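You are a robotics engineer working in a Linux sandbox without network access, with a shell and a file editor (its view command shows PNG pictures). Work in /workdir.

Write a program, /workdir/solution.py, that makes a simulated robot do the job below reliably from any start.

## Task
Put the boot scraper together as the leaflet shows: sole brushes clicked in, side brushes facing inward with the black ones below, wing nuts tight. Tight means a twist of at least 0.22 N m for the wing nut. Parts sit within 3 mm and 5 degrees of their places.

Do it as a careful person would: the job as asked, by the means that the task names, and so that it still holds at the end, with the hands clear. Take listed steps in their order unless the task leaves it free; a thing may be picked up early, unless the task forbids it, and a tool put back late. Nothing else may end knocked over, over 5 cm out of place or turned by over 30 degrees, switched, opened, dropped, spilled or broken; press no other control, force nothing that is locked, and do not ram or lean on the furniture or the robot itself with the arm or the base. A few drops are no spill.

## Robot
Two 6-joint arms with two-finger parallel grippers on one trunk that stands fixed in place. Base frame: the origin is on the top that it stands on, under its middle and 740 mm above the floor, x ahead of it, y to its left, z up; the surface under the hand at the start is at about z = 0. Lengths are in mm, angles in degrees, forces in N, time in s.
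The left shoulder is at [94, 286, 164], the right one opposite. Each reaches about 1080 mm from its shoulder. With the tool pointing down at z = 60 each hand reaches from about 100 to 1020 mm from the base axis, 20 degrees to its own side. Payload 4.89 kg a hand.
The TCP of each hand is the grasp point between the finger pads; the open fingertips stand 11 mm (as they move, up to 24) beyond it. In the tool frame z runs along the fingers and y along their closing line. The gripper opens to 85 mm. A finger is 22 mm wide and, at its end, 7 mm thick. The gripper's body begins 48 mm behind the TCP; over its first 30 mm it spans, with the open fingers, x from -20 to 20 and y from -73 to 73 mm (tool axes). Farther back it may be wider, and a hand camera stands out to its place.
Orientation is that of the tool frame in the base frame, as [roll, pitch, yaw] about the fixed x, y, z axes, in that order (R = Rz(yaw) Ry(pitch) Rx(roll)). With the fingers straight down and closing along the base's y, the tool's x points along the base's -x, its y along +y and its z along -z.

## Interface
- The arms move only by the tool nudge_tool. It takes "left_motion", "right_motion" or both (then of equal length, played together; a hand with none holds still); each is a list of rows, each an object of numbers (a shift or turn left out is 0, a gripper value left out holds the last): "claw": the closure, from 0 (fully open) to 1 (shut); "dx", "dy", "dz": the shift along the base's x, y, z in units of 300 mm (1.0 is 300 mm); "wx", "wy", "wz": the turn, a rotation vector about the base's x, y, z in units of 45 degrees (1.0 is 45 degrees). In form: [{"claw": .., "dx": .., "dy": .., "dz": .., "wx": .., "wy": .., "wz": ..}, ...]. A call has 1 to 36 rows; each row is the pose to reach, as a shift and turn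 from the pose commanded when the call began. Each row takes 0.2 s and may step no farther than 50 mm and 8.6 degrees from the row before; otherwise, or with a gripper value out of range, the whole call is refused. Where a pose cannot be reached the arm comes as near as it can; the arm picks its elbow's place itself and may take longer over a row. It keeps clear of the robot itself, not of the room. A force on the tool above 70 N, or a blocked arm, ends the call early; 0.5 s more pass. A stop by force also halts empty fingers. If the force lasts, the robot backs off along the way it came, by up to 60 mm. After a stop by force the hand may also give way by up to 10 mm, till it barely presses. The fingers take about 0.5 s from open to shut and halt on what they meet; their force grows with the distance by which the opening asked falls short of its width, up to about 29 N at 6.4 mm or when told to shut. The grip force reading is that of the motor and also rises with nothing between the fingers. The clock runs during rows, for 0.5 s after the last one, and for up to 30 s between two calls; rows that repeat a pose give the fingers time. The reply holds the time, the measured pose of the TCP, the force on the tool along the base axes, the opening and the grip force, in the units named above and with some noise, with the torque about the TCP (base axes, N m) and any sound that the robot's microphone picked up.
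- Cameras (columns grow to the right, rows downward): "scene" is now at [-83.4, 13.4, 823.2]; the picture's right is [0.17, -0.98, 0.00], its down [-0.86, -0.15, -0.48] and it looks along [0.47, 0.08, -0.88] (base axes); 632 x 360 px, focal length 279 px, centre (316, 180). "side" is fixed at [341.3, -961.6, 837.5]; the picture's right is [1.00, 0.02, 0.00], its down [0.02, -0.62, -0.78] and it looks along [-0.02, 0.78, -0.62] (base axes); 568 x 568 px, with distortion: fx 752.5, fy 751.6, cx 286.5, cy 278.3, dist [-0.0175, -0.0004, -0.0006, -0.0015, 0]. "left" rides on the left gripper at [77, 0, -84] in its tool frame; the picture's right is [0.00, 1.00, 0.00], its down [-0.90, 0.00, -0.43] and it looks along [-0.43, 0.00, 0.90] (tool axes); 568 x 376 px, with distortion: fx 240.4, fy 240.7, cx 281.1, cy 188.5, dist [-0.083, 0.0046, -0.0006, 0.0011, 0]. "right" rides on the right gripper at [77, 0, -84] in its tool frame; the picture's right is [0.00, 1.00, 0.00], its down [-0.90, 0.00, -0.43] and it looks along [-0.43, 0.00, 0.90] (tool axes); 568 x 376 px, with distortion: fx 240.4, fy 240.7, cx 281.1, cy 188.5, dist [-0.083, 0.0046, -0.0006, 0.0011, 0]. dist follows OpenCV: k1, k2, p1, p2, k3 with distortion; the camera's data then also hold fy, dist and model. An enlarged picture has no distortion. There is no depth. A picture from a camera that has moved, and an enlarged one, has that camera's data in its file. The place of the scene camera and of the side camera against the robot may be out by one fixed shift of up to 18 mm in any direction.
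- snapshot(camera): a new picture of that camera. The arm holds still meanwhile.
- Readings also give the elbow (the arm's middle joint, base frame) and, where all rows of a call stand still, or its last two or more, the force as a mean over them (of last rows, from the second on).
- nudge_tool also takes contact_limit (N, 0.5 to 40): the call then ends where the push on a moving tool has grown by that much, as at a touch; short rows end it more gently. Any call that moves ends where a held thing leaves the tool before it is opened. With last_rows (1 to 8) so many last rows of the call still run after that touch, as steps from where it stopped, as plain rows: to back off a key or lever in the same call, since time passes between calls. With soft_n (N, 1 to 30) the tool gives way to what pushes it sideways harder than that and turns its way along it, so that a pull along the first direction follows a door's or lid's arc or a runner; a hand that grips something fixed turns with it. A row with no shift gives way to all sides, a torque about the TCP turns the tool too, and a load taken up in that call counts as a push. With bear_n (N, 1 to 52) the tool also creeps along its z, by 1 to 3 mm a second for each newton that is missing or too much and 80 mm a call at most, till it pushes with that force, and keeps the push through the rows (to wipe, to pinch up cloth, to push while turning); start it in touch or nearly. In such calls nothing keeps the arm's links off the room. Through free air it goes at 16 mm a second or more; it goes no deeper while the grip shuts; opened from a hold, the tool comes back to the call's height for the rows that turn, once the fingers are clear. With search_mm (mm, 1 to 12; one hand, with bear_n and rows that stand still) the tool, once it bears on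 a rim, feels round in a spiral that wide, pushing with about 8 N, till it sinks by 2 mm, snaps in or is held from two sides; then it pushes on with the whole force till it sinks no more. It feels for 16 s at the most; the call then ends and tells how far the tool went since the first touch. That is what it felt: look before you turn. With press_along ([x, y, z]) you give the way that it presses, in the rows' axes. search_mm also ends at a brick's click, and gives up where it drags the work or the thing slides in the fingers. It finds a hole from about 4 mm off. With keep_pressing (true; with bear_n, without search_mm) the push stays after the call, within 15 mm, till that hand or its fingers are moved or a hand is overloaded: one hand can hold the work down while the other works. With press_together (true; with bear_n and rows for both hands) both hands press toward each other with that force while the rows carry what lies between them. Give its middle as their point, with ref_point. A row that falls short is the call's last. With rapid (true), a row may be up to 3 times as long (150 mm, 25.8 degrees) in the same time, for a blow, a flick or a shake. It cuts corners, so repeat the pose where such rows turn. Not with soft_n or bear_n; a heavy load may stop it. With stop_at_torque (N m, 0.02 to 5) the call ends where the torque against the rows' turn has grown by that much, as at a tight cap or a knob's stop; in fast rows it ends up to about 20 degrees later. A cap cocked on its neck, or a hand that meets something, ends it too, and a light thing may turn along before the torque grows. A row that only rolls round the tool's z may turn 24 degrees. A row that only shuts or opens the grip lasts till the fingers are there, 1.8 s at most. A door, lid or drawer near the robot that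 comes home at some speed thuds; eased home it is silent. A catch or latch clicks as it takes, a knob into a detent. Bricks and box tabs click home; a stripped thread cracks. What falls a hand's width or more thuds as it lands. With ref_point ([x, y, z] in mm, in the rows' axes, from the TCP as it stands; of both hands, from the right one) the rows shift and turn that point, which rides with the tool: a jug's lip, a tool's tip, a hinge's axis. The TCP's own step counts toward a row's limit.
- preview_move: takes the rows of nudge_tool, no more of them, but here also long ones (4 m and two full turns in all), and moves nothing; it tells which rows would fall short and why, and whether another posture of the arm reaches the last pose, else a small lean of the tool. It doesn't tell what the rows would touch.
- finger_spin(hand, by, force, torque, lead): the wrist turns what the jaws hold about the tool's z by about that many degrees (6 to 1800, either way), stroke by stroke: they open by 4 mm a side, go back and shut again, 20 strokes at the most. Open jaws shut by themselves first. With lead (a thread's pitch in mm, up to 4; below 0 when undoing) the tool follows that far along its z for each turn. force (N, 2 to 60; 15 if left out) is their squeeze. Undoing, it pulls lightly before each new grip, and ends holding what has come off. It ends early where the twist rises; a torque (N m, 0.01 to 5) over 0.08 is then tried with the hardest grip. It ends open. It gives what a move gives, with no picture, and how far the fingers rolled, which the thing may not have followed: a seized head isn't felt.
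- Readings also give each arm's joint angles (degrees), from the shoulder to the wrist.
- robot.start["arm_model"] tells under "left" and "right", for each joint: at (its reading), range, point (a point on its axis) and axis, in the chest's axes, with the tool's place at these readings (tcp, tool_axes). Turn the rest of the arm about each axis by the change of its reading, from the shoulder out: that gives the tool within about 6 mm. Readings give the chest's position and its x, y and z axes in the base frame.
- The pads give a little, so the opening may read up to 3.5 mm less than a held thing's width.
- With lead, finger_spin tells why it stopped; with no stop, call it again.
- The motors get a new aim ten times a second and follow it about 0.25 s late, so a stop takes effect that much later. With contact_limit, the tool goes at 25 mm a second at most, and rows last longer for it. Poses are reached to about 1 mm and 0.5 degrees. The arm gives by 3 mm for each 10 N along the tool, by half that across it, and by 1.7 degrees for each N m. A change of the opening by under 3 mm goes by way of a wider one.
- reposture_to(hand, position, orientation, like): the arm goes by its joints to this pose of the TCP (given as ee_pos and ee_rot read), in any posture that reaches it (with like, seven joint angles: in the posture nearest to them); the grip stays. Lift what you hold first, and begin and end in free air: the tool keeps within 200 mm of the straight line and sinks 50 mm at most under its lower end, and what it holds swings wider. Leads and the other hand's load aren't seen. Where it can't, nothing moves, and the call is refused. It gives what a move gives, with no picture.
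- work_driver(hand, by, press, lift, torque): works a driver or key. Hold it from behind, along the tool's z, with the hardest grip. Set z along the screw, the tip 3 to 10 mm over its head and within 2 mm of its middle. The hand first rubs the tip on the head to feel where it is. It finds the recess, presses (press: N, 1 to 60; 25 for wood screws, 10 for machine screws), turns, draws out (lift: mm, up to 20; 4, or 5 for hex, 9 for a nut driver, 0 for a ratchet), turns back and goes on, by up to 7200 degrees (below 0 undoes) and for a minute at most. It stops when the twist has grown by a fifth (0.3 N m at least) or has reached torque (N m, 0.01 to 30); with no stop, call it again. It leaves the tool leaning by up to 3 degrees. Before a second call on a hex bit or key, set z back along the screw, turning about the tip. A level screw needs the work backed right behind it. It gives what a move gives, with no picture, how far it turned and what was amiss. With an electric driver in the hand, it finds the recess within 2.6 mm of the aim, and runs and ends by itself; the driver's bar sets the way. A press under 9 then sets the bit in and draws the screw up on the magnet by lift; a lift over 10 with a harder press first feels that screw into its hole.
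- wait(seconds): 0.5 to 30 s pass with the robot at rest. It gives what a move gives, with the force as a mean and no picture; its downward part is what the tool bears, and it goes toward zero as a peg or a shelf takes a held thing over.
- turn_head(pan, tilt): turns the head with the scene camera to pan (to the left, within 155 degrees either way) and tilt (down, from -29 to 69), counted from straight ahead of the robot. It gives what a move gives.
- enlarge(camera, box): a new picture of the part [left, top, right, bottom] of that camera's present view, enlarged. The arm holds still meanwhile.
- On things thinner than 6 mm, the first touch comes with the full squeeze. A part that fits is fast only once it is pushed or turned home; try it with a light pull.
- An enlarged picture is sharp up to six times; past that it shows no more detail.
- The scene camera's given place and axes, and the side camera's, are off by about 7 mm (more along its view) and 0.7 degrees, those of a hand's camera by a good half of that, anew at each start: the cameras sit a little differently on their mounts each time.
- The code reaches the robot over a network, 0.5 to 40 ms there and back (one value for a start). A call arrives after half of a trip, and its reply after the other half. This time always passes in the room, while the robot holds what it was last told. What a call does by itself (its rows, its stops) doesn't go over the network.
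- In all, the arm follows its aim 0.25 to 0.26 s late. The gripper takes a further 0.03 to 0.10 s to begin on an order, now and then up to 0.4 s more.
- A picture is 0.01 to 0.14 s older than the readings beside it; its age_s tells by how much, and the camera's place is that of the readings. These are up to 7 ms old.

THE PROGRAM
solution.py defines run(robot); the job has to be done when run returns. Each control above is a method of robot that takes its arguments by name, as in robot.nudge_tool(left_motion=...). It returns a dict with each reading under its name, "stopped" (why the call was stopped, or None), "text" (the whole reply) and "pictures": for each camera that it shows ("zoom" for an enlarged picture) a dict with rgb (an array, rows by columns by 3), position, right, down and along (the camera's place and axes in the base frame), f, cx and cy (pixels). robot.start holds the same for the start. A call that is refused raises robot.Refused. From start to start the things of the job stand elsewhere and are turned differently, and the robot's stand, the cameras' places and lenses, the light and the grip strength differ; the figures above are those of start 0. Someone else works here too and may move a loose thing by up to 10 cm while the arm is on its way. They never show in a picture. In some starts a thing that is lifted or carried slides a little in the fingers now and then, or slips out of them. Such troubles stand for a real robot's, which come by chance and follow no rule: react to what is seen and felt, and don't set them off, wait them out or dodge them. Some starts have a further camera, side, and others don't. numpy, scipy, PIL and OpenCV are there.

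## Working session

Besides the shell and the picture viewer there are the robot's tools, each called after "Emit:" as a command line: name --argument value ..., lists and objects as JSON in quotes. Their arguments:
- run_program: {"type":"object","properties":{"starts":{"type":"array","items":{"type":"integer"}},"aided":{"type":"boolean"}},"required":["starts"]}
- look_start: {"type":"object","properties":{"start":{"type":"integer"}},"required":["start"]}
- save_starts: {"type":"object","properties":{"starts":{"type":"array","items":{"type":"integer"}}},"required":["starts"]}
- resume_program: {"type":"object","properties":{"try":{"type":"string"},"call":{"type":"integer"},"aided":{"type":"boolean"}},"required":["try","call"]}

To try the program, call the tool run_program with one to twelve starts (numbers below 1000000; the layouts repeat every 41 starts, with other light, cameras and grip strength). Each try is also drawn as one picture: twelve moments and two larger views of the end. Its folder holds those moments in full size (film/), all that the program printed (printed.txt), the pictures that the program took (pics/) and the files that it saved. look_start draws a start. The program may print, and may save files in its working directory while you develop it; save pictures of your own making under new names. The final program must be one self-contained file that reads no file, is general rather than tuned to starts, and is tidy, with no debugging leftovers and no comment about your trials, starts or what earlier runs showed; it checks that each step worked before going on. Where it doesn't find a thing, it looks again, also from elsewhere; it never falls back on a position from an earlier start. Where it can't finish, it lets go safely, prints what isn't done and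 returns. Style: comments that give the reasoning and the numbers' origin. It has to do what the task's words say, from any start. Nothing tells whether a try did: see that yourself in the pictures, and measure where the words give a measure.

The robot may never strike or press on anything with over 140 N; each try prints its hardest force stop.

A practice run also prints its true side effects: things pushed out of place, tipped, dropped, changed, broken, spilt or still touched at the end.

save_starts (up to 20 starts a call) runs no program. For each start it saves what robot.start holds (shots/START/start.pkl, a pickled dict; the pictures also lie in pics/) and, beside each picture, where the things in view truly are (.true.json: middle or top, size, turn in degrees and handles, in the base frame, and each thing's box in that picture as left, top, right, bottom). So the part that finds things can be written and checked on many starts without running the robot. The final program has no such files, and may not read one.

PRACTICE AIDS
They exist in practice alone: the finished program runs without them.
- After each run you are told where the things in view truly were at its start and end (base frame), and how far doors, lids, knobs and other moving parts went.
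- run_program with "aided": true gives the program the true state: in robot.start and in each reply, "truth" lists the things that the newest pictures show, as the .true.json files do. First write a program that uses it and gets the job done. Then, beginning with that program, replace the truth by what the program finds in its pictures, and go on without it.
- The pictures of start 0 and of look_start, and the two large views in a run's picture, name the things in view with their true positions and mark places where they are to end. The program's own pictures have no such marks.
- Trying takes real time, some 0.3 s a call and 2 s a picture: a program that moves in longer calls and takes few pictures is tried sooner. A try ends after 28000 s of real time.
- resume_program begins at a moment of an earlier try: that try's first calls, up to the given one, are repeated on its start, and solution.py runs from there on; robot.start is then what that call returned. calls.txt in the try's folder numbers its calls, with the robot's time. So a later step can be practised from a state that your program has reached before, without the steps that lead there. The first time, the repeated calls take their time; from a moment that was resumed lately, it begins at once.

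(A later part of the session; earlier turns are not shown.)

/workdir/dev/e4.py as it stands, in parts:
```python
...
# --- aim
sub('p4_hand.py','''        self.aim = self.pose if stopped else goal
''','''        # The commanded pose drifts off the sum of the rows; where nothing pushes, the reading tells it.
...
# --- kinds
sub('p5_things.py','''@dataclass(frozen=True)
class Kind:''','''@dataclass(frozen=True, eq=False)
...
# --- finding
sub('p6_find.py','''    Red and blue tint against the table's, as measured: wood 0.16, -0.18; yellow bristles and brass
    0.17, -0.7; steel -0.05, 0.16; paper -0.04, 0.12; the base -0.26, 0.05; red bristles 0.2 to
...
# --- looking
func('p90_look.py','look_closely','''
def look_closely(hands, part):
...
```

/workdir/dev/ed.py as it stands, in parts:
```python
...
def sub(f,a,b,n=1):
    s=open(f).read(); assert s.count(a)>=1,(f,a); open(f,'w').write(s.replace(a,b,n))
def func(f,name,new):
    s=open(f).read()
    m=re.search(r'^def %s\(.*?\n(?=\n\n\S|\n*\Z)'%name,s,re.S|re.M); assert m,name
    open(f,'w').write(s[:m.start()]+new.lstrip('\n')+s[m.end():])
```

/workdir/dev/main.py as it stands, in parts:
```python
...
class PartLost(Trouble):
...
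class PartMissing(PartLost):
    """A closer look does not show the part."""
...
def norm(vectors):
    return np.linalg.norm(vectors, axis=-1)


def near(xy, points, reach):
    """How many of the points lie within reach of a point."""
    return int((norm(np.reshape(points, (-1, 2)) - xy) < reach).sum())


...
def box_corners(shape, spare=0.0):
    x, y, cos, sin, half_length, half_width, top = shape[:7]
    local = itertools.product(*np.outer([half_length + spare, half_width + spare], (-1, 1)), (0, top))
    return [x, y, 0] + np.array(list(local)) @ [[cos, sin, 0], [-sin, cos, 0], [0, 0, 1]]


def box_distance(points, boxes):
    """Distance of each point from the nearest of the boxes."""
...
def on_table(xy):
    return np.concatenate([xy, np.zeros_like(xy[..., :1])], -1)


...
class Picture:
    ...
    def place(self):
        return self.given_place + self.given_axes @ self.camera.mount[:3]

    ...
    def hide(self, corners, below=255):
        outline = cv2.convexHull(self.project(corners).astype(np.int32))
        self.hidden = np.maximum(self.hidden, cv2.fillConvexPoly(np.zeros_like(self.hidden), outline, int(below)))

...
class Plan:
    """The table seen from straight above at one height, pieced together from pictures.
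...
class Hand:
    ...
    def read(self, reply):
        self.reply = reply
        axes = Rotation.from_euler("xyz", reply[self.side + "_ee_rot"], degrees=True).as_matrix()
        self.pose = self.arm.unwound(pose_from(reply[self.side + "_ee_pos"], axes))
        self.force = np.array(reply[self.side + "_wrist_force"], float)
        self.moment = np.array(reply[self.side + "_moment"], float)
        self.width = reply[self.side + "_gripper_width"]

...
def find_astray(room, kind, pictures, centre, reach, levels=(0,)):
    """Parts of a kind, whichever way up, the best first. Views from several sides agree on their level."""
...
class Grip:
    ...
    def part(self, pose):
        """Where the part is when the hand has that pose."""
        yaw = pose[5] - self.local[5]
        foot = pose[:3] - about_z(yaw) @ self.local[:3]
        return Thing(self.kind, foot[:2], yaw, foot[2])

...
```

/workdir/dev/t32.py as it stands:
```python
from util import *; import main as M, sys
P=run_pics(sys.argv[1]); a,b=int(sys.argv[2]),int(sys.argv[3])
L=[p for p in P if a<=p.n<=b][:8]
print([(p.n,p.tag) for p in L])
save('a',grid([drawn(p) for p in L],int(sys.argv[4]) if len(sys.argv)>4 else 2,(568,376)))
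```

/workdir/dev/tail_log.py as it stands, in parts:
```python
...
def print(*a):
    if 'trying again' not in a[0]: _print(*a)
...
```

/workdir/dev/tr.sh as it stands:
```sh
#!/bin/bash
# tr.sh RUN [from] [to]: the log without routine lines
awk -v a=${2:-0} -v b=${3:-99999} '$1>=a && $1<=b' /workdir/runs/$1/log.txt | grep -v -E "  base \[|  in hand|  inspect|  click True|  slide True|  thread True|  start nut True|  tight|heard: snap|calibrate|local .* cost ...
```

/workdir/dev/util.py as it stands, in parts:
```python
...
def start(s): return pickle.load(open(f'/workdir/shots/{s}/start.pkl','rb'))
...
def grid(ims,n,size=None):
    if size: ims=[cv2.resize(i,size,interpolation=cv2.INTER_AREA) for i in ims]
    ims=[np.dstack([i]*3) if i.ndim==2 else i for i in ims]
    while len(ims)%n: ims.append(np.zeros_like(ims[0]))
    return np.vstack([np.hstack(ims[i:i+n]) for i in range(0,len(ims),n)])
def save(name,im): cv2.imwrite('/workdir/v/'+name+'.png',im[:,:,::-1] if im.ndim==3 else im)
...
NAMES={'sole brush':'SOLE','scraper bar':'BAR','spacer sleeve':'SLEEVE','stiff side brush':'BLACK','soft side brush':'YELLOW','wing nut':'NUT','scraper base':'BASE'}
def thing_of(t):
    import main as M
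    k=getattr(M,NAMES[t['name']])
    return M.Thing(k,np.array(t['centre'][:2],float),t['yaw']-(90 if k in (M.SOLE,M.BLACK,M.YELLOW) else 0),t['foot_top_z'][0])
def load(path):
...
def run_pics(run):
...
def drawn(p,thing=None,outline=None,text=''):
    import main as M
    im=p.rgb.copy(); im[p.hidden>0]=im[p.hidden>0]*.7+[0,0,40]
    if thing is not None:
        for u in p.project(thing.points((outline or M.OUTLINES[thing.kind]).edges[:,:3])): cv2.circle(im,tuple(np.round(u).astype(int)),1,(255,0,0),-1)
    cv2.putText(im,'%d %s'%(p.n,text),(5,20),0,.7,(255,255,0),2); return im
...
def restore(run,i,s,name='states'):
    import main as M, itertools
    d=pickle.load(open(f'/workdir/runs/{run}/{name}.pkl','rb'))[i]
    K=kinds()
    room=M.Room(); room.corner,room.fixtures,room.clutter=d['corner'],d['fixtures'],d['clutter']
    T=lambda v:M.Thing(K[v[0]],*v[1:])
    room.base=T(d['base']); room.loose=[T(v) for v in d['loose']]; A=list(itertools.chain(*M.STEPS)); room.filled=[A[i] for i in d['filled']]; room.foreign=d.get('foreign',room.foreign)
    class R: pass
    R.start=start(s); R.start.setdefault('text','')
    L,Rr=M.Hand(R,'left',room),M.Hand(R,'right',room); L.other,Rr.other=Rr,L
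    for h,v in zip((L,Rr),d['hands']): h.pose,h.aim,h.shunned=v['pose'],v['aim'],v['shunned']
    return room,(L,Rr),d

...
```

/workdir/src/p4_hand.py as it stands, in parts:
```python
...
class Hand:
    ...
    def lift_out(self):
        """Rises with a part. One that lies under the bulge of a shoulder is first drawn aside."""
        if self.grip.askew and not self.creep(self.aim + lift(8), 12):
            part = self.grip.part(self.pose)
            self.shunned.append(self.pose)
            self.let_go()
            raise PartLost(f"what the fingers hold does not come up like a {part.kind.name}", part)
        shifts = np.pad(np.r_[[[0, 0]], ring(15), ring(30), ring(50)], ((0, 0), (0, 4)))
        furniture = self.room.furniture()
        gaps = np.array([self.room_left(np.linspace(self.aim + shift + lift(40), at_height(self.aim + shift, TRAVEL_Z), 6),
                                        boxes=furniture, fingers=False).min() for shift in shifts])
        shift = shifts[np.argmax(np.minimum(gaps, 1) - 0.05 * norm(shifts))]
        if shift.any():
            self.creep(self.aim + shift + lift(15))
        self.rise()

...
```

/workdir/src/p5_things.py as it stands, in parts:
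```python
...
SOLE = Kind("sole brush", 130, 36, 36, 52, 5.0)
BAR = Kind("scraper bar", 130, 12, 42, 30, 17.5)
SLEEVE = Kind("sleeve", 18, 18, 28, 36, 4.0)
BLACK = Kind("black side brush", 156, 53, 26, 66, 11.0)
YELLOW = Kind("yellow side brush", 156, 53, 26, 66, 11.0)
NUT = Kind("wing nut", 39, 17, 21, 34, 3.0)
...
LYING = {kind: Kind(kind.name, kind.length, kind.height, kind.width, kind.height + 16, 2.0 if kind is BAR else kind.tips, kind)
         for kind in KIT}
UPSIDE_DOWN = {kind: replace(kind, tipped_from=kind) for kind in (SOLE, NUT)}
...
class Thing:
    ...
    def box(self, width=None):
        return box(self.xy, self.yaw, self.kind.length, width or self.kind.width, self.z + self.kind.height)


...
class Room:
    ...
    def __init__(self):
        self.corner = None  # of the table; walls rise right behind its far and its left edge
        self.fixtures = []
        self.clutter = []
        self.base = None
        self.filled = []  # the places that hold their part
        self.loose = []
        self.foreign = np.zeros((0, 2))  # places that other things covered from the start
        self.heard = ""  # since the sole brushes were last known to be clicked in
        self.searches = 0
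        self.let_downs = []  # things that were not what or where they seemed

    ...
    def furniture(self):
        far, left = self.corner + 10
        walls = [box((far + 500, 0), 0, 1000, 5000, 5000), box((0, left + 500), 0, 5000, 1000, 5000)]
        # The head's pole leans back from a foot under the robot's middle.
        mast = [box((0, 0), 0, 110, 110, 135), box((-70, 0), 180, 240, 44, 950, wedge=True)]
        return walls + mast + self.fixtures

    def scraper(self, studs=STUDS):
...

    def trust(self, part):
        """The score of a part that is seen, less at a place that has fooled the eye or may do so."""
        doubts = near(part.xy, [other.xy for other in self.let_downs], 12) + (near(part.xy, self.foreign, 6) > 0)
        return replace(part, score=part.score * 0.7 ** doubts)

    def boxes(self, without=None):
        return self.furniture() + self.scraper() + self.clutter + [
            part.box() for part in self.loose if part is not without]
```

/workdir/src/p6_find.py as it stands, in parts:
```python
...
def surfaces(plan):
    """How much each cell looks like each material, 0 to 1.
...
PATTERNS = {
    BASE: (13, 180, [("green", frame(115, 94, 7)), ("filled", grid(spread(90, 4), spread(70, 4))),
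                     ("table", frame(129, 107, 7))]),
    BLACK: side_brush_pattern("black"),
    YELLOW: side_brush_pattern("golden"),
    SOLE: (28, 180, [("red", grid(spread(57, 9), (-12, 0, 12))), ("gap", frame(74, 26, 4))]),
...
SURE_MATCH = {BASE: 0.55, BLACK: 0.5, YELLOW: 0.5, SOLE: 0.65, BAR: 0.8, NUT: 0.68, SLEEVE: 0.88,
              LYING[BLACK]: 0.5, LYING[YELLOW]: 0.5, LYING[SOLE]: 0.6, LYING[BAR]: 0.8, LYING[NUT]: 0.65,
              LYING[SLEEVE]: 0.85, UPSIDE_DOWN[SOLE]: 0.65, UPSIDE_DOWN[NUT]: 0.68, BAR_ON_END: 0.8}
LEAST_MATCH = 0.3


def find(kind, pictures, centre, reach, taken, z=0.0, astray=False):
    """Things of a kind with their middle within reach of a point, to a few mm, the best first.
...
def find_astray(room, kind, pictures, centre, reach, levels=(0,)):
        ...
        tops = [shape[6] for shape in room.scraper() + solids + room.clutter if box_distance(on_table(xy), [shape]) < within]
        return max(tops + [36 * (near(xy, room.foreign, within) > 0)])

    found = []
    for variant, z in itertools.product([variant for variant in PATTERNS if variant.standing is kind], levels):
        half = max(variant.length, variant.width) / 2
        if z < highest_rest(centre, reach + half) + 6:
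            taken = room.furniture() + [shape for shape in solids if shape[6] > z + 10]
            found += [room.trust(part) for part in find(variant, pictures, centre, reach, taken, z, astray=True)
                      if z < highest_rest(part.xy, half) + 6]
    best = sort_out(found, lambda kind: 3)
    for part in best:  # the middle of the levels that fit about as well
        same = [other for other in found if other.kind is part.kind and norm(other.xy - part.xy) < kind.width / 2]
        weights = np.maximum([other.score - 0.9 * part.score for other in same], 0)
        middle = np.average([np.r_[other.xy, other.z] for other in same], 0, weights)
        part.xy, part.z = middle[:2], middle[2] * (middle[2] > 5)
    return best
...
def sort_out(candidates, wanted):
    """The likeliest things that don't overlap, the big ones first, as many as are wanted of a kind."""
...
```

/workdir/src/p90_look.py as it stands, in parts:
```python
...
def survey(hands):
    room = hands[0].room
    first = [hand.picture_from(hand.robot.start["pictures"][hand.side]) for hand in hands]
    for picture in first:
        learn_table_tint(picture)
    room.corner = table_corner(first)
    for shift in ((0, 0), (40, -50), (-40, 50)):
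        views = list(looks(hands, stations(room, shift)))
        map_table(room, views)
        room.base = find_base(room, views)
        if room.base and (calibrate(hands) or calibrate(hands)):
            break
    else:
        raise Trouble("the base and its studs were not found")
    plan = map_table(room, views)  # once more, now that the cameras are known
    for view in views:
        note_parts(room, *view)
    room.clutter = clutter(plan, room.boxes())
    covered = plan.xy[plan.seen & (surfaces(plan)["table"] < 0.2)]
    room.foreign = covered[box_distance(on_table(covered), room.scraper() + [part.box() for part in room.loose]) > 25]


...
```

```bash
cd /workdir/dev; ./tr.sh 023_start54 | head -60; ./tr.sh 023_start42 | tail -50
```

```text
 73 60 survey [736. 536.] 10 [] 15
 73 60 PICK left sole bru (253 -267 z0 y15) 0.86 o 52 cost 21.94
 82 99 DROP A sole brush [ 254.5 -273.3 180.8 -34.2 -7.6 -167.3]
 83 100 ! ['heard: thud'] None
 86 105 T fit : the sole brush has slipped out of the fingers
 86 105 search sole brush [ 254.7 -273.3]
 97 127 round [ 254.7 -273.3] 120 []
 105 138 round [285.7 75.9] 170 []
 132 181 known ['sole bru (324 417 z0 y179) 0.91', '*L.sole b (260 -332 z0 y15) 0.24']
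 132 181 CLOSE *L.sole b (260 -332 z0 y15) 0.24
 140 190 round [ 260.3 -332.3] 45 []
 140 190 T look_closely : the sole brush is not where it seemed to be
 140 190 search sole brush [ 260.3 -332.3]
 148 199 round [ 260.3 -332.3] 120 []
 156 211 round [285.7 75.9] 170 []
 183 253 known ['sole bru (324 417 z0 y179) 0.91', '*L.sole b (261 -334 z0 y15) 0.18']
 183 253 CLOSE *L.sole b (261 -334 z0 y15) 0.18
 191 262 round [ 261.5 -333.9] 45 []
 191 262 T look_closely : the sole brush is not where it seemed to be
 191 262 search sole brush [ 261.5 -333.9]
 199 271 round [ 261.5 -333.9] 120 []
 207 283 round [285.7 75.9] 170 []
 233 326 known ['sole bru (325 417 z0 y-1) 0.91', '*sole bru (318 384 z0 y123) 0.38']
 233 326 CLOSE *sole bru (318 384 z0 y123) 0.38
 241 340 round [317.6 383.6] 45 ['*L.sole b (277 371 z0 y-3) 0.33 t-e [45.9 47.4] dz 0.0 yaw 2.9 tilt 0']
 249 351 round [276.7 370.9] 45 []
 249 351 T look_closely : the sole brush is not where it seemed to be
 249 351 search sole brush [317.6 383.6]
 257 360 round [317.6 383.6] 120 []
 265 371 round [285.7 75.9] 170 []
 291 410 known ['sole bru (325 417 z0 y-0) 0.92', '*sole bru (270 -320 z0 y13) 0.21']
 291 410 CLOSE *sole bru (270 -320 z0 y13) 0.21
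 299 421 round [ 270.4 -319.6] 45 []
 299 421 T look_closely : the sole brush is not where it seemed to be
 299 421 search sole brush [ 270.4 -319.6]
 308 434 round [ 270.4 -319.6] 120 []
 316 445 round [285.7 75.9] 170 []
 343 489 known ['sole bru (325 417 z0 y-0) 0.92', '*sole bru (345 384 z0 y103) 0.31']
 343 489 CLOSE *sole bru (345 384 z0 y103) 0.31
 351 504 round [344.9 384.3] 45 []
 351 504 T look_closely : the sole brush is not where it seemed to be
 351 504 search sole brush [344.9 384.3]
 359 512 round [344.9 384.3] 120 []
 367 523 round [285.7 75.9] 170 []
 393 562 known ['sole bru (324 417 z0 y-1) 0.92', '*sole bru (317 384 z0 y123) 0.26']
 393 562 CLOSE *sole bru (317 384 z0 y123) 0.26
 401 576 round [317.2 383.5] 45 []
 401 576 T look_closely : the sole brush is not where it seemed to be
 401 576 search sole brush [317.2 383.5]
 409 585 round [317.2 383.5] 120 []
 417 595 round [285.7 75.9] 170 []
 443 633 known ['sole bru (324 417 z0 y-1) 0.92', '*L.sole b (262 -333 z0 y15) 0.11']
 443 633 CLOSE *L.sole b (262 -333 z0 y15) 0.11
 451 642 round [ 262. -332.8] 45 []
 451 642 T look_closely : the sole brush is not where it seemed to be
 451 642 search sole brush [ 262. -332.8]
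 459 652 round [ 262. -332.8] 120 []
 467 665 round [285.7 75.9] 170 []
 494 707 known ['sole bru (324 417 z0 y-1) 0.93', '*sole bru (254 -318 z0 y15) 0.31']
 494 707 CLOSE *sole bru (254 -318 z0 y15) 0.31
 909 1548 search sleeve [ 496.8 -566.4]
 917 1557 round [ 496.8 -566.4] 120 ['*sleeve (498 -567 z20 y0) 0.65 t-e [-243.2 711.1] dz -7.0 yaw 0.0 tilt 0', '*sleeve (498 -537 z23 y0) 0.64 true-
 917 1557 known ['sleeve (346 666 z0 y0) 1.00', 'sleeve (498 421 z0 y0) 1.00', '*sleeve (498 -567 z20 y0) 0.65']
 917 1557 CLOSE *sleeve (498 -567 z20 y0) 0.65
 925 1570 round [ 498.2 -567.1] 45 ['*sleeve (498 -567 z19 y0) 0.67 t-e [-242.9 711.1] dz -6.3 yaw 0.0 tilt 0', '*sleeve (498 -538 z23 y0) 0.64 true-e
 925 1570 PICK right *sleeve (498 -567 z19 y0) 0.67 o 36 cost 0
 933 1586 T pick_up : what the fingers hold does not come up like a sleeve
 935 1590 search sleeve [ 496.8 -566.5]
 943 1600 round [ 496.8 -566.5] 120 ['*sleeve (498 -567 z21 y0) 0.65 t-e [-243.1 711. ] dz -8.0 yaw 0.0 tilt 0', '*sleeve (498 -538 z25 y0) 0.64 true-
 943 1600 known ['sleeve (346 666 z0 y0) 1.00', 'sleeve (498 421 z0 y0) 1.00', '*sleeve (498 -567 z21 y0) 0.65']
 943 1600 CLOSE *sleeve (498 -567 z21 y0) 0.65
 951 1613 round [ 498.1 -567. ] 45 ['*sleeve (498 -567 z21 y0) 0.68 t-e [-242.8 710.9] dz -7.6 yaw 0.0 tilt 0', '*sleeve (498 -538 z24 y0) 0.65 true-e
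 951 1613 PICK right *sleeve (498 -567 z21 y0) 0.68 o 36 cost 0
 959 1630 T pick_up : what the fingers hold does not come up like a sleeve
 961 1634 search sleeve [ 496.4 -566.2]
 969 1644 round [ 496.4 -566.2] 120 ['*sleeve (498 -567 z20 y0) 0.65 t-e [-243.1 710.9] dz -7.4 yaw 0.0 tilt 0', '*sleeve (498 -538 z24 y0) 0.64 true-
 969 1644 known ['sleeve (346 666 z0 y0) 1.00', 'sleeve (498 421 z0 y0) 1.00', '*sleeve (498 -567 z20 y0) 0.65']
 969 1644 CLOSE *sleeve (498 -567 z20 y0) 0.65
 977 1657 round [ 498.1 -566.9] 45 ['*sleeve (498 -567 z20 y0) 0.67 t-e [-243.2 711.1] dz -7.1 yaw 0.0 tilt 0', '*sleeve (498 -537 z23 y0) 0.64 true-e
 977 1657 PICK right *sleeve (498 -567 z20 y0) 0.67 o 36 cost 0
 984 1674 T pick_up : what the fingers hold does not come up like a sleeve
 986 1678 search sleeve [ 496.6 -566.4]
 994 1688 round [ 496.6 -566.4] 120 ['*sleeve (498 -567 z21 y0) 0.65 t-e [-242.9 710.7] dz -7.9 yaw 0.0 tilt 0', '*sleeve (498 -538 z24 y0) 0.65 true-
 994 1688 known ['sleeve (346 666 z0 y0) 1.00', 'sleeve (498 421 z0 y0) 1.00', '*sleeve (498 -567 z21 y0) 0.65']
 994 1688 CLOSE *sleeve (498 -567 z21 y0) 0.65
1002 1701 round [ 497.9 -566.7] 45 ['*sleeve (498 -567 z20 y0) 0.67 t-e [-243. 711.1] dz -7.1 yaw 0.0 tilt 0', '*sleeve (498 -538 z25 y0) 0.65 true-es
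1002 1701 PICK right *sleeve (498 -567 z20 y0) 0.67 o 36 cost 0
1010 1718 T pick_up : what the fingers hold does not come up like a sleeve
1012 1722 search sleeve [ 496.7 -566.5]
1020 1733 round [ 496.7 -566.5] 120 ['*sleeve (498 -567 z20 y0) 0.65 t-e [-243.1 711.1] dz -6.8 yaw 0.0 tilt 0', '*sleeve (498 -538 z25 y0) 0.65 true-
1020 1733 known ['sleeve (346 666 z0 y0) 1.00', 'sleeve (498 421 z0 y0) 1.00', '*sleeve (498 -567 z20 y0) 0.65']
1020 1733 CLOSE *sleeve (498 -567 z20 y0) 0.65
1028 1746 round [ 498.1 -567.1] 45 ['*sleeve (498 -567 z20 y0) 0.67 t-e [-242.9 711.2] dz -6.5 yaw 0.0 tilt 0', '*sleeve (498 -539 z26 y0) 0.64 true-e
1028 1746 PICK right *sleeve (498 -567 z20 y0) 0.67 o 36 cost 0
1036 1763 T pick_up : what the fingers hold does not come up like a sleeve
1038 1767 search sleeve [ 496.5 -566.6]
1046 1777 round [ 496.5 -566.6] 120 ['*sleeve (498 -567 z21 y0) 0.66 t-e [-243. 710.8] dz -7.8 yaw 0.0 tilt 0', '*sleeve (498 -537 z22 y0) 0.64 true-e
1046 1777 known ['sleeve (346 666 z0 y0) 1.00', 'sleeve (498 421 z0 y0) 1.00', '*sleeve (498 -567 z21 y0) 0.66']
1046 1777 CLOSE *sleeve (498 -567 z21 y0) 0.66
1054 1791 round [ 498. -566.8] 45 ['*sleeve (498 -567 z20 y0) 0.67 t-e [-243. 711.1] dz -7.3 yaw 0.0 tilt 0', '*sleeve (498 -538 z25 y0) 0.65 true-est
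1054 1791 PICK right *sleeve (498 -567 z20 y0) 0.67 o 36 cost 0
1062 1807 T pick_up : what the fingers hold does not come up like a sleeve
1064 1811 search sleeve [ 496.5 -566.3]
1072 1821 round [ 496.5 -566.3] 120 ['*sleeve (498 -567 z21 y0) 0.65 t-e [-242.9 710.9] dz -7.7 yaw 0.0 tilt 0', '*sleeve (498 -538 z24 y0) 0.65 true-
1072 1821 known ['sleeve (346 666 z0 y0) 1.00', 'sleeve (498 421 z0 y0) 1.00', '*sleeve (498 -567 z21 y0) 0.65']
1072 1821 CLOSE *sleeve (498 -567 z21 y0) 0.65
1080 1836 round [ 497.9 -566.9] 45 ['*sleeve (498 -567 z21 y0) 0.67 t-e [-242.8 710.6] dz -8.0 yaw 0.0 tilt 0', '*sleeve (498 -538 z23 y0) 0.64 true-e
1080 1836 PICK right *sleeve (498 -567 z21 y0) 0.67 o 36 cost 0
1088 1852 T pick_up : what the fingers hold does not come up like a sleeve
1091 1859 END cpu 375.41 real 2964.53 pics 377
```

```bash
cd /workdir/dev; python t32.py 023_start42 905 926 4; 
```

```text
[(911, 'look_round'), (913, 'look_round'), (915, 'look_round'), (917, 'look_round'), (919, 'look_round'), (921, 'look_round'), (923, 'look_round'), (925, 'look_round')]
```

View /workdir/v/a.png

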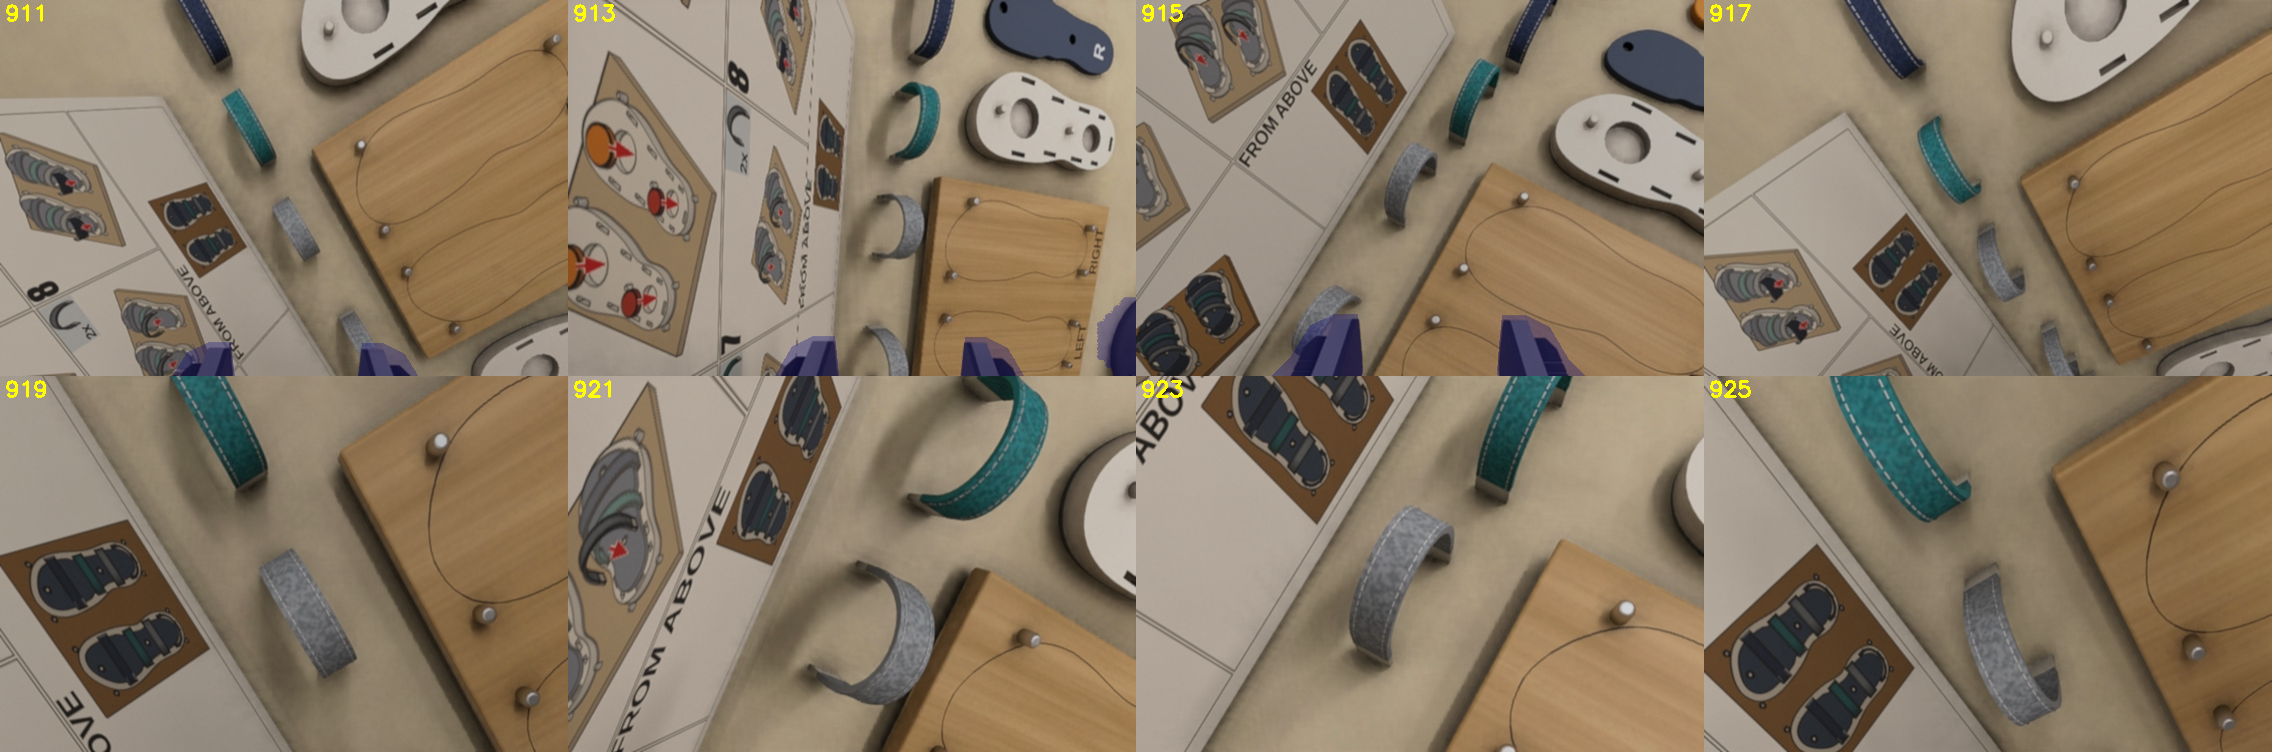

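```bash
cd /workdir/dev; cat > e5.py <<'E'
from ed import *
sub('p5_things.py','''+ (near(part.xy, self.foreign, 6) > 0)''','''+ 2 * (near(part.xy, self.foreign, 6) > 0)''')
sub('p4_hand.py','''raise PartLost(f"what the fingers hold''','''raise PartMissing(f"what the fingers hold''')
E
python e5.py; ./build.sh; cat > t38.py <<'E'
from util import *; import main as M, sys, time
np.set_printoptions(precision=1,suppress=True,linewidth=200)
def nm(k): return ('E.' if k is M.BAR_ON_END else 'U.' if k in M.UPSIDE_DOWN.values() else 'L.' if k.tipped_from else '')+k.name
def brief(p): return '%s%s (%.0f %.0f z%.0f y%.0f) %.2f'%('*'*p.astray,nm(p.kind)[:8],*p.xy,p.z,p.yaw,p.score)
def rounds(run,s,lo=0,hi=1e9,show=False):
    R=pickle.load(open(f'/workdir/runs/{run}/rounds.pkl','rb')); P=[p for p in run_pics(run) if p.tag=='look_round']
    for i,d in enumerate(R):
        if not lo<=d['n']<=hi: continue
        end=R[i+1]['n'] if i+1<len(R) else 1e9
        L=[p for p in P if d['n']<p.n<=end]
        if not L: continue
        room,H,_=restore(run,i,s,'rounds'); a=L[0].arg; kind=list(M.KIT)[int(a[3])]
        on=M.box_distance(M.on_table(a[:2]),room.scraper())<a[2]; t0=time.process_time()
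        F=M.find_astray(room,kind,L,a[:2],a[2],range(0,103 if on else 43,6))
        T={tuple(t['centre']):t for p in L for t in p.meta['truth'] if getattr(M,NAMES.get(t['name'],'UP')) is kind and M.norm(np.array(t['centre'][:2])-a[:2])<a[2]+10}
        print(d['n'],a[:3],[brief(f) for f in F],'| T',[(np.round(t['centre']).astype(int).tolist(),t.get('tilt',0)) for t in T.values()],'%.1fs'%(time.process_time()-t0))
if __name__=='__main__':
    rounds(sys.argv[1],int(sys.argv[1].split('start')[1]),int(sys.argv[2]),int(sys.argv[3]))
E
python t38.py 023_start54 80 200; ./tr.sh 023_start42 | grep -n -E "DROP|FITTED" | head -30
```

```text
86 [ 254.7 -273.3  120. ] ['*U.sole b (302 -196 z0 y6) 0.66', '*U.sole b (298 -165 z20 y57) 0.48', '*U.sole b (265 -346 z6 y15) 0.46'] | T [([265, -348, 27], 180)] 2.9s
97 [285.7  75.9 170. ] ['*U.sole b (275 253 z19 y180) 0.60', '*U.sole b (287 -89 z23 y-1) 0.60', '*U.sole b (283 -63 z74 y153) 0.32'] | T [] 9.4s
132 [ 260.3 -332.3   45. ] ['*U.sole b (265 -347 z0 y16) 0.47', '*U.sole b (266 -315 z13 y88) 0.33', '*U.sole b (247 -320 z18 y86) 0.32'] | T [([265, -348, 27], 180)] 2.7s
140 [ 260.3 -332.3  120. ] ['*U.sole b (293 -204 z6 y0) 0.67', '*U.sole b (265 -347 z0 y16) 0.47', '*U.sole b (263 -317 z15 y79) 0.37'] | T [([265, -348, 27], 180)] 3.5s
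148 [285.7  75.9 170. ] ['*U.sole b (288 -92 z23 y-1) 0.61', '*U.sole b (275 252 z20 y175) 0.58', '*U.sole b (300 -71 z68 y86) 0.36'] | T [] 10.5s
183 [ 261.5 -333.9   45. ] ['*U.sole b (265 -347 z0 y16) 0.47', '*U.sole b (264 -313 z9 y87) 0.35', '*U.sole b (233 -323 z42 y129) 0.30'] | T [([265, -348, 27], 180)] 2.8s
191 [ 261.5 -333.9  120. ] ['*U.sole b (290 -208 z15 y-2) 0.60', '*U.sole b (266 -346 z0 y16) 0.47', '*U.sole b (264 -316 z10 y81) 0.37'] | T [([265, -348, 27], 180)] 3.8s
199 [285.7  75.9 170. ] ['*U.sole b (277 254 z18 y180) 0.61', '*U.sole b (287 -91 z23 y-0) 0.60', '*U.sole b (296 -67 z92 y98) 0.36'] | T [] 10.6s
18: 145 216 DROP A sole brush [ 303.3 -58.5 179.6 -34.7 -2.4 -175.6]
37: 241 391 FITTED sole brush (-31, 21)
46: 267 436 DROP A sole brush [ 305.8 -212. 177.4 34.7 7. 11.4]
75: 387 648 FITTED sole brush (31, 21)
77: 420 705 FITTED scraper bar (0, -81)
79: 450 753 FITTED sleeve (np.float64(-95.0), np.float64(65.0))
81: 476 788 DROP C sleeve [253.4 146.3 158.1 -0.1 0. -4.8]
```

```bash
cd /workdir/dev; python t32.py 023_start54 86 141 4; python - <<'E'
from util import *; import main as M
P=[p for p in run_pics('023_start54') if p.tag=='look_round' and (86<p.n<=97 or 132<p.n<=140)]
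save('a',grid([drawn(p) for p in P],4,(500,330)))
E
```

```text
[(88, 'look_round'), (90, 'look_round'), (92, 'look_round'), (97, 'look_round'), (99, 'look_round'), (101, 'look_round'), (103, 'look_round'), (105, 'look_round')]
```

View /workdir/v/a.png

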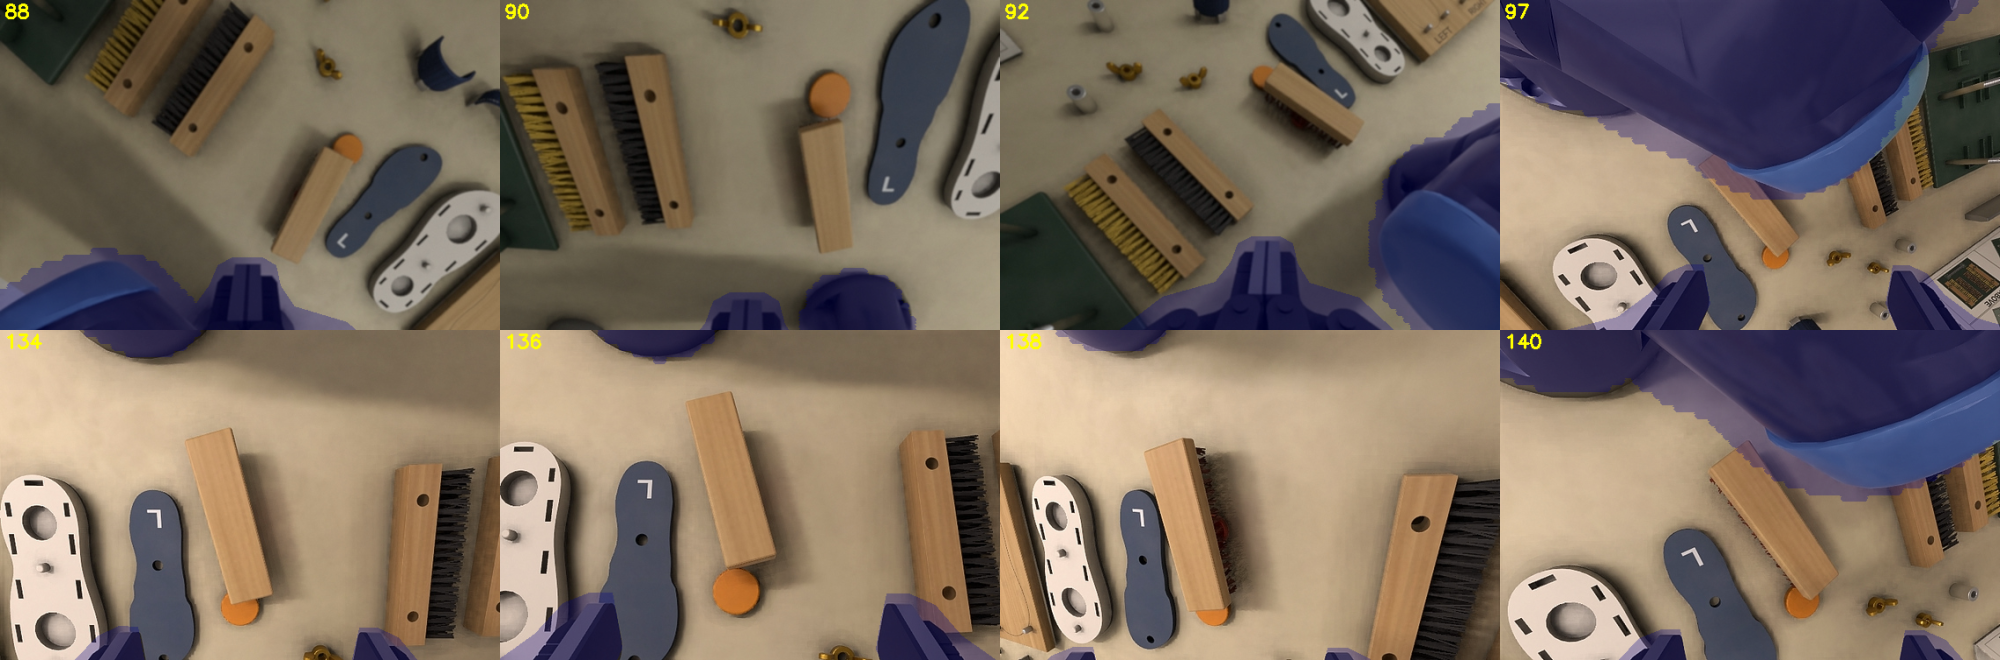

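```bash
cd /workdir/dev; cat > e6.py <<'E'
from ed import *
sub('p5_things.py','''        self.foreign = np.zeros((0, 2))  # places that other things covered from the start
''','''        self.foreign = {}  # for each material, the places where other things showed it from the start
''')
s=open('p5_things.py').read()
a=s.index('    def trust(self, part):'); b=s.index('    def boxes(self, without=None):')
open('p5_things.py','w').write(s[:a]+s[b:])
func('p6_find.py','find_astray','''
def trust(room, part):
    """A part that is seen, with less score at a place that has fooled the eye or had its colour from the start."""
    material = PATTERNS[part.kind][2][0][0]
    doubts = near(part.xy, [other.xy for other in room.let_downs], 12)
    doubts += 2 * (near(part.xy, room.foreign.get(material, []), 10) > 4)
    return replace(part, score=part.score * 0.7 ** doubts)


def find_astray(room, kind, pictures, centre, reach, levels=(0,)):
    """Parts of a kind, whichever way up, the best first. Views from several sides agree on their level."""
    others = [part for part in room.loose if part.score > SURE_MATCH[part.kind] and not part.astray]
    solids = room.scraper(studs=()) + [part.box() for part in others]

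    def masked(picture, twins):
        picture = copy.copy(picture)
        for shape in room.scraper() + [part.box() for part in others]:
            picture.hide(box_corners(shape, 1), shape[6] - 8)
        for part in others + [place.on(room.base) for place in room.filled]:
            if part.kind in twins:
                picture.hide(box_corners(part.box(NUT.length if part.kind is NUT else None), 3))
        return picture

    def highest_rest(xy, within):
        """Nothing floats: how high the things near a point reach."""
        shapes = room.scraper() + solids + room.clutter
        tops = [shape[6] for shape in shapes if box_distance(on_table(xy), [shape]) < within]
        return max(tops + [36 * (near(xy, room.foreign["filled"], within) > 0)])

    found = []
    for variant in [variant for variant in PATTERNS if variant.standing is kind]:
        views = [masked(picture, (kind, *LOOK_ALIKES.get(variant, ()))) for picture in pictures]
        half = max(variant.length, variant.width) / 2
        for z in [z for z in levels if z < highest_rest(centre, reach + half) + 6]:
            taken = room.furniture() + [shape for shape in solids if shape[6] > z + 10]
            found += [trust(room, part) for part in find(variant, views, centre, reach, taken, z, astray=True)
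                      if z < highest_rest(part.xy, half) + 6]
    best = sort_out(found, lambda kind: 3)
    for part in best:  # the middle of the levels that fit about as well
        same = [other for other in found if other.kind is part.kind and norm(other.xy - part.xy) < kind.width / 2]
        weights = np.maximum([other.score - 0.9 * part.score for other in same], 0)
        middle = np.average([np.r_[other.xy, other.z] for other in same], 0, weights)
        part.xy, part.z = middle[:2], middle[2] * (middle[2] > 5)
    return best
''')
sub('p6_find.py','''LEAST_MATCH = 0.3
''','''LEAST_MATCH = 0.3
# The bar's ends look like sleeves, and the side brushes' backs like the underside of a sole brush.
LOOK_ALIKES = {SLEEVE: [BAR], LYING[SLEEVE]: [BAR], UPSIDE_DOWN[SOLE]: [BLACK, YELLOW]}
''')
sub('p90_look.py','room.trust(part)','trust(room, part)')
sub('p90_look.py','''    covered = plan.xy[plan.seen & (surfaces(plan)["table"] < 0.2)]
    room.foreign = covered[box_distance(on_table(covered), room.scraper() + [part.box() for part in room.loose]) > 25]
''','''    elsewhere = plan.seen & (box_distance(on_table(plan.xy), room.scraper() + [part.box() for part in room.loose]) > 25)
    room.foreign = {material: plan.xy[elsewhere & (share > 0.7)] for material, share in surfaces(plan).items()}
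''')
E
python e6.py; ./build.sh
python - <<'E'
s=open('/workdir/dev/util.py').read()
s=s.replace("room.foreign=d.get('foreign',room.foreign)","room.foreign=d.get('foreign',room.foreign)\n    if not isinstance(room.foreign,dict): room.foreign=foreign_of(run,room)")
s+='''
_F={}
def foreign_of(run,room):
    import main as M
    if run not in _F:
        P=run_pics(run); L=[p for p in P if p.tag=='look_down'][:16]; last={p.meta['side']:p.camera.mount for p in P}
        for p in L: p.camera.mount=last[p.meta['side']]
        plan=M.Plan(L,(90,room.corner[1]-1250),room.corner-8,0,3.0)
        e=plan.seen&(M.box_distance(M.on_table(plan.xy),[thing_of(t).box() for p in L for t in p.meta['truth'] if t['name'] in NAMES])>25)
        _F[run]={k:plan.xy[e&(v>.7)] for k,v in M.surfaces(plan).items()}
    return _F[run]
'''
open('/workdir/dev/util.py','w').write(s)
E
python t38.py 023_start54 80 200;  python t38.py 023_start42 470 560; python t38.py 023_start42 905 925
```

```text
86 [ 254.7 -273.3  120. ] ['*U.sole b (265 -346 z6 y15) 0.93', '*U.sole b (289 -306 z26 y64) 0.37', '*U.sole b (261 -305 z25 y100) 0.34'] | T [([265, -348, 27], 180)] 3.6s
97 [285.7  75.9 170. ] ['*U.sole b (275 243 z37 y1) 0.39'] | T [] 8.2s
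132 [ 260.3 -332.3   45. ] ['*U.sole b (265 -347 z0 y16) 0.96', '*U.sole b (266 -314 z0 y80) 0.37'] | T [([265, -348, 27], 180)] 2.5s
140 [ 260.3 -332.3  120. ] ['*U.sole b (265 -347 z0 y16) 0.96', '*U.sole b (263 -317 z15 y79) 0.37', '*U.sole b (321 -360 z8 y131) 0.36'] | T [([265, -348, 27], 180)] 3.2s
148 [285.7  75.9 170. ] [] | T [] 8.7s
183 [ 261.5 -333.9   45. ] ['*U.sole b (265 -347 z0 y16) 0.97', '*U.sole b (264 -313 z8 y87) 0.35'] | T [([265, -348, 27], 180)] 2.5s
191 [ 261.5 -333.9  120. ] ['*U.sole b (266 -346 z0 y16) 0.96', '*U.sole b (265 -316 z12 y81) 0.37', '*U.sole b (234 -329 z30 y124) 0.31'] | T [([265, -348, 27], 180)] 3.5s
199 [285.7  75.9 170. ] [] | T [] 8.8s
481 [253.4 146.2 120. ] ['*sleeve (255 143 z23 y0) 0.59', '*sleeve (352 140 z69 y0) 0.46', '*sleeve (304 46 z8 y0) 0.38'] | T [([255, 144, 27], 0)] 7.2s
489 [297.2 236.5 170. ] ['*sleeve (257 146 z29 y0) 0.49', '*sleeve (352 138 z67 y0) 0.47', '*L.sleeve (270 331 z80 y22) 0.46'] | T [([371, 325, 27], 0), ([255, 144, 27], 0)] 11.8s
497 [446.2 212.6  45. ] [] | T [] 0.8s
505 [446.2 212.6 120. ] ['*L.sleeve (357 137 z79 y116) 0.51', '*sleeve (526 265 z6 y0) 0.40', '*sleeve (526 142 z12 y0) 0.40'] | T [] 8.4s
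513 [297.2 236.5 170. ] ['*sleeve (350 137 z66 y0) 0.49', '*L.sleeve (369 323 z78 y149) 0.49', '*L.sleeve (252 141 z78 y154) 0.48'] | T [([371, 325, 27], 0), ([255, 144, 27], 0)] 12.3s
543 [ 497.5 -405.9   45. ] ['*sleeve (532 -373 z18 y0) 0.43', '*sleeve (532 -393 z6 y0) 0.38', '*sleeve (530 -431 z21 y0) 0.36'] | T [] 2.3s
551 [ 497.5 -405.9  120. ] ['*sleeve (498 -528 z0 y0) 0.63', '*sleeve (532 -383 z18 y0) 0.40', '*sleeve (532 -356 z24 y0) 0.39'] | T [] 4.6s
559 [ 497.9 -529.4   45. ] ['*sleeve (499 -531 z0 y0) 0.62', '*sleeve (499 -572 z0 y0) 0.56', '*sleeve (505 -553 z0 y0) 0.41'] | T [] 1.8s
909 [ 496.8 -566.4  120. ] ['*sleeve (499 -531 z0 y0) 0.56', '*sleeve (499 -571 z0 y0) 0.55', '*sleeve (541 -630 z0 y0) 0.43'] | T [] 4.4s
917 [ 498.2 -567.1   45. ] ['*sleeve (499 -572 z0 y0) 0.57', '*sleeve (498 -531 z0 y0) 0.56', '*L.sleeve (539 -587 z0 y27) 0.42'] | T [] 0.5s
```

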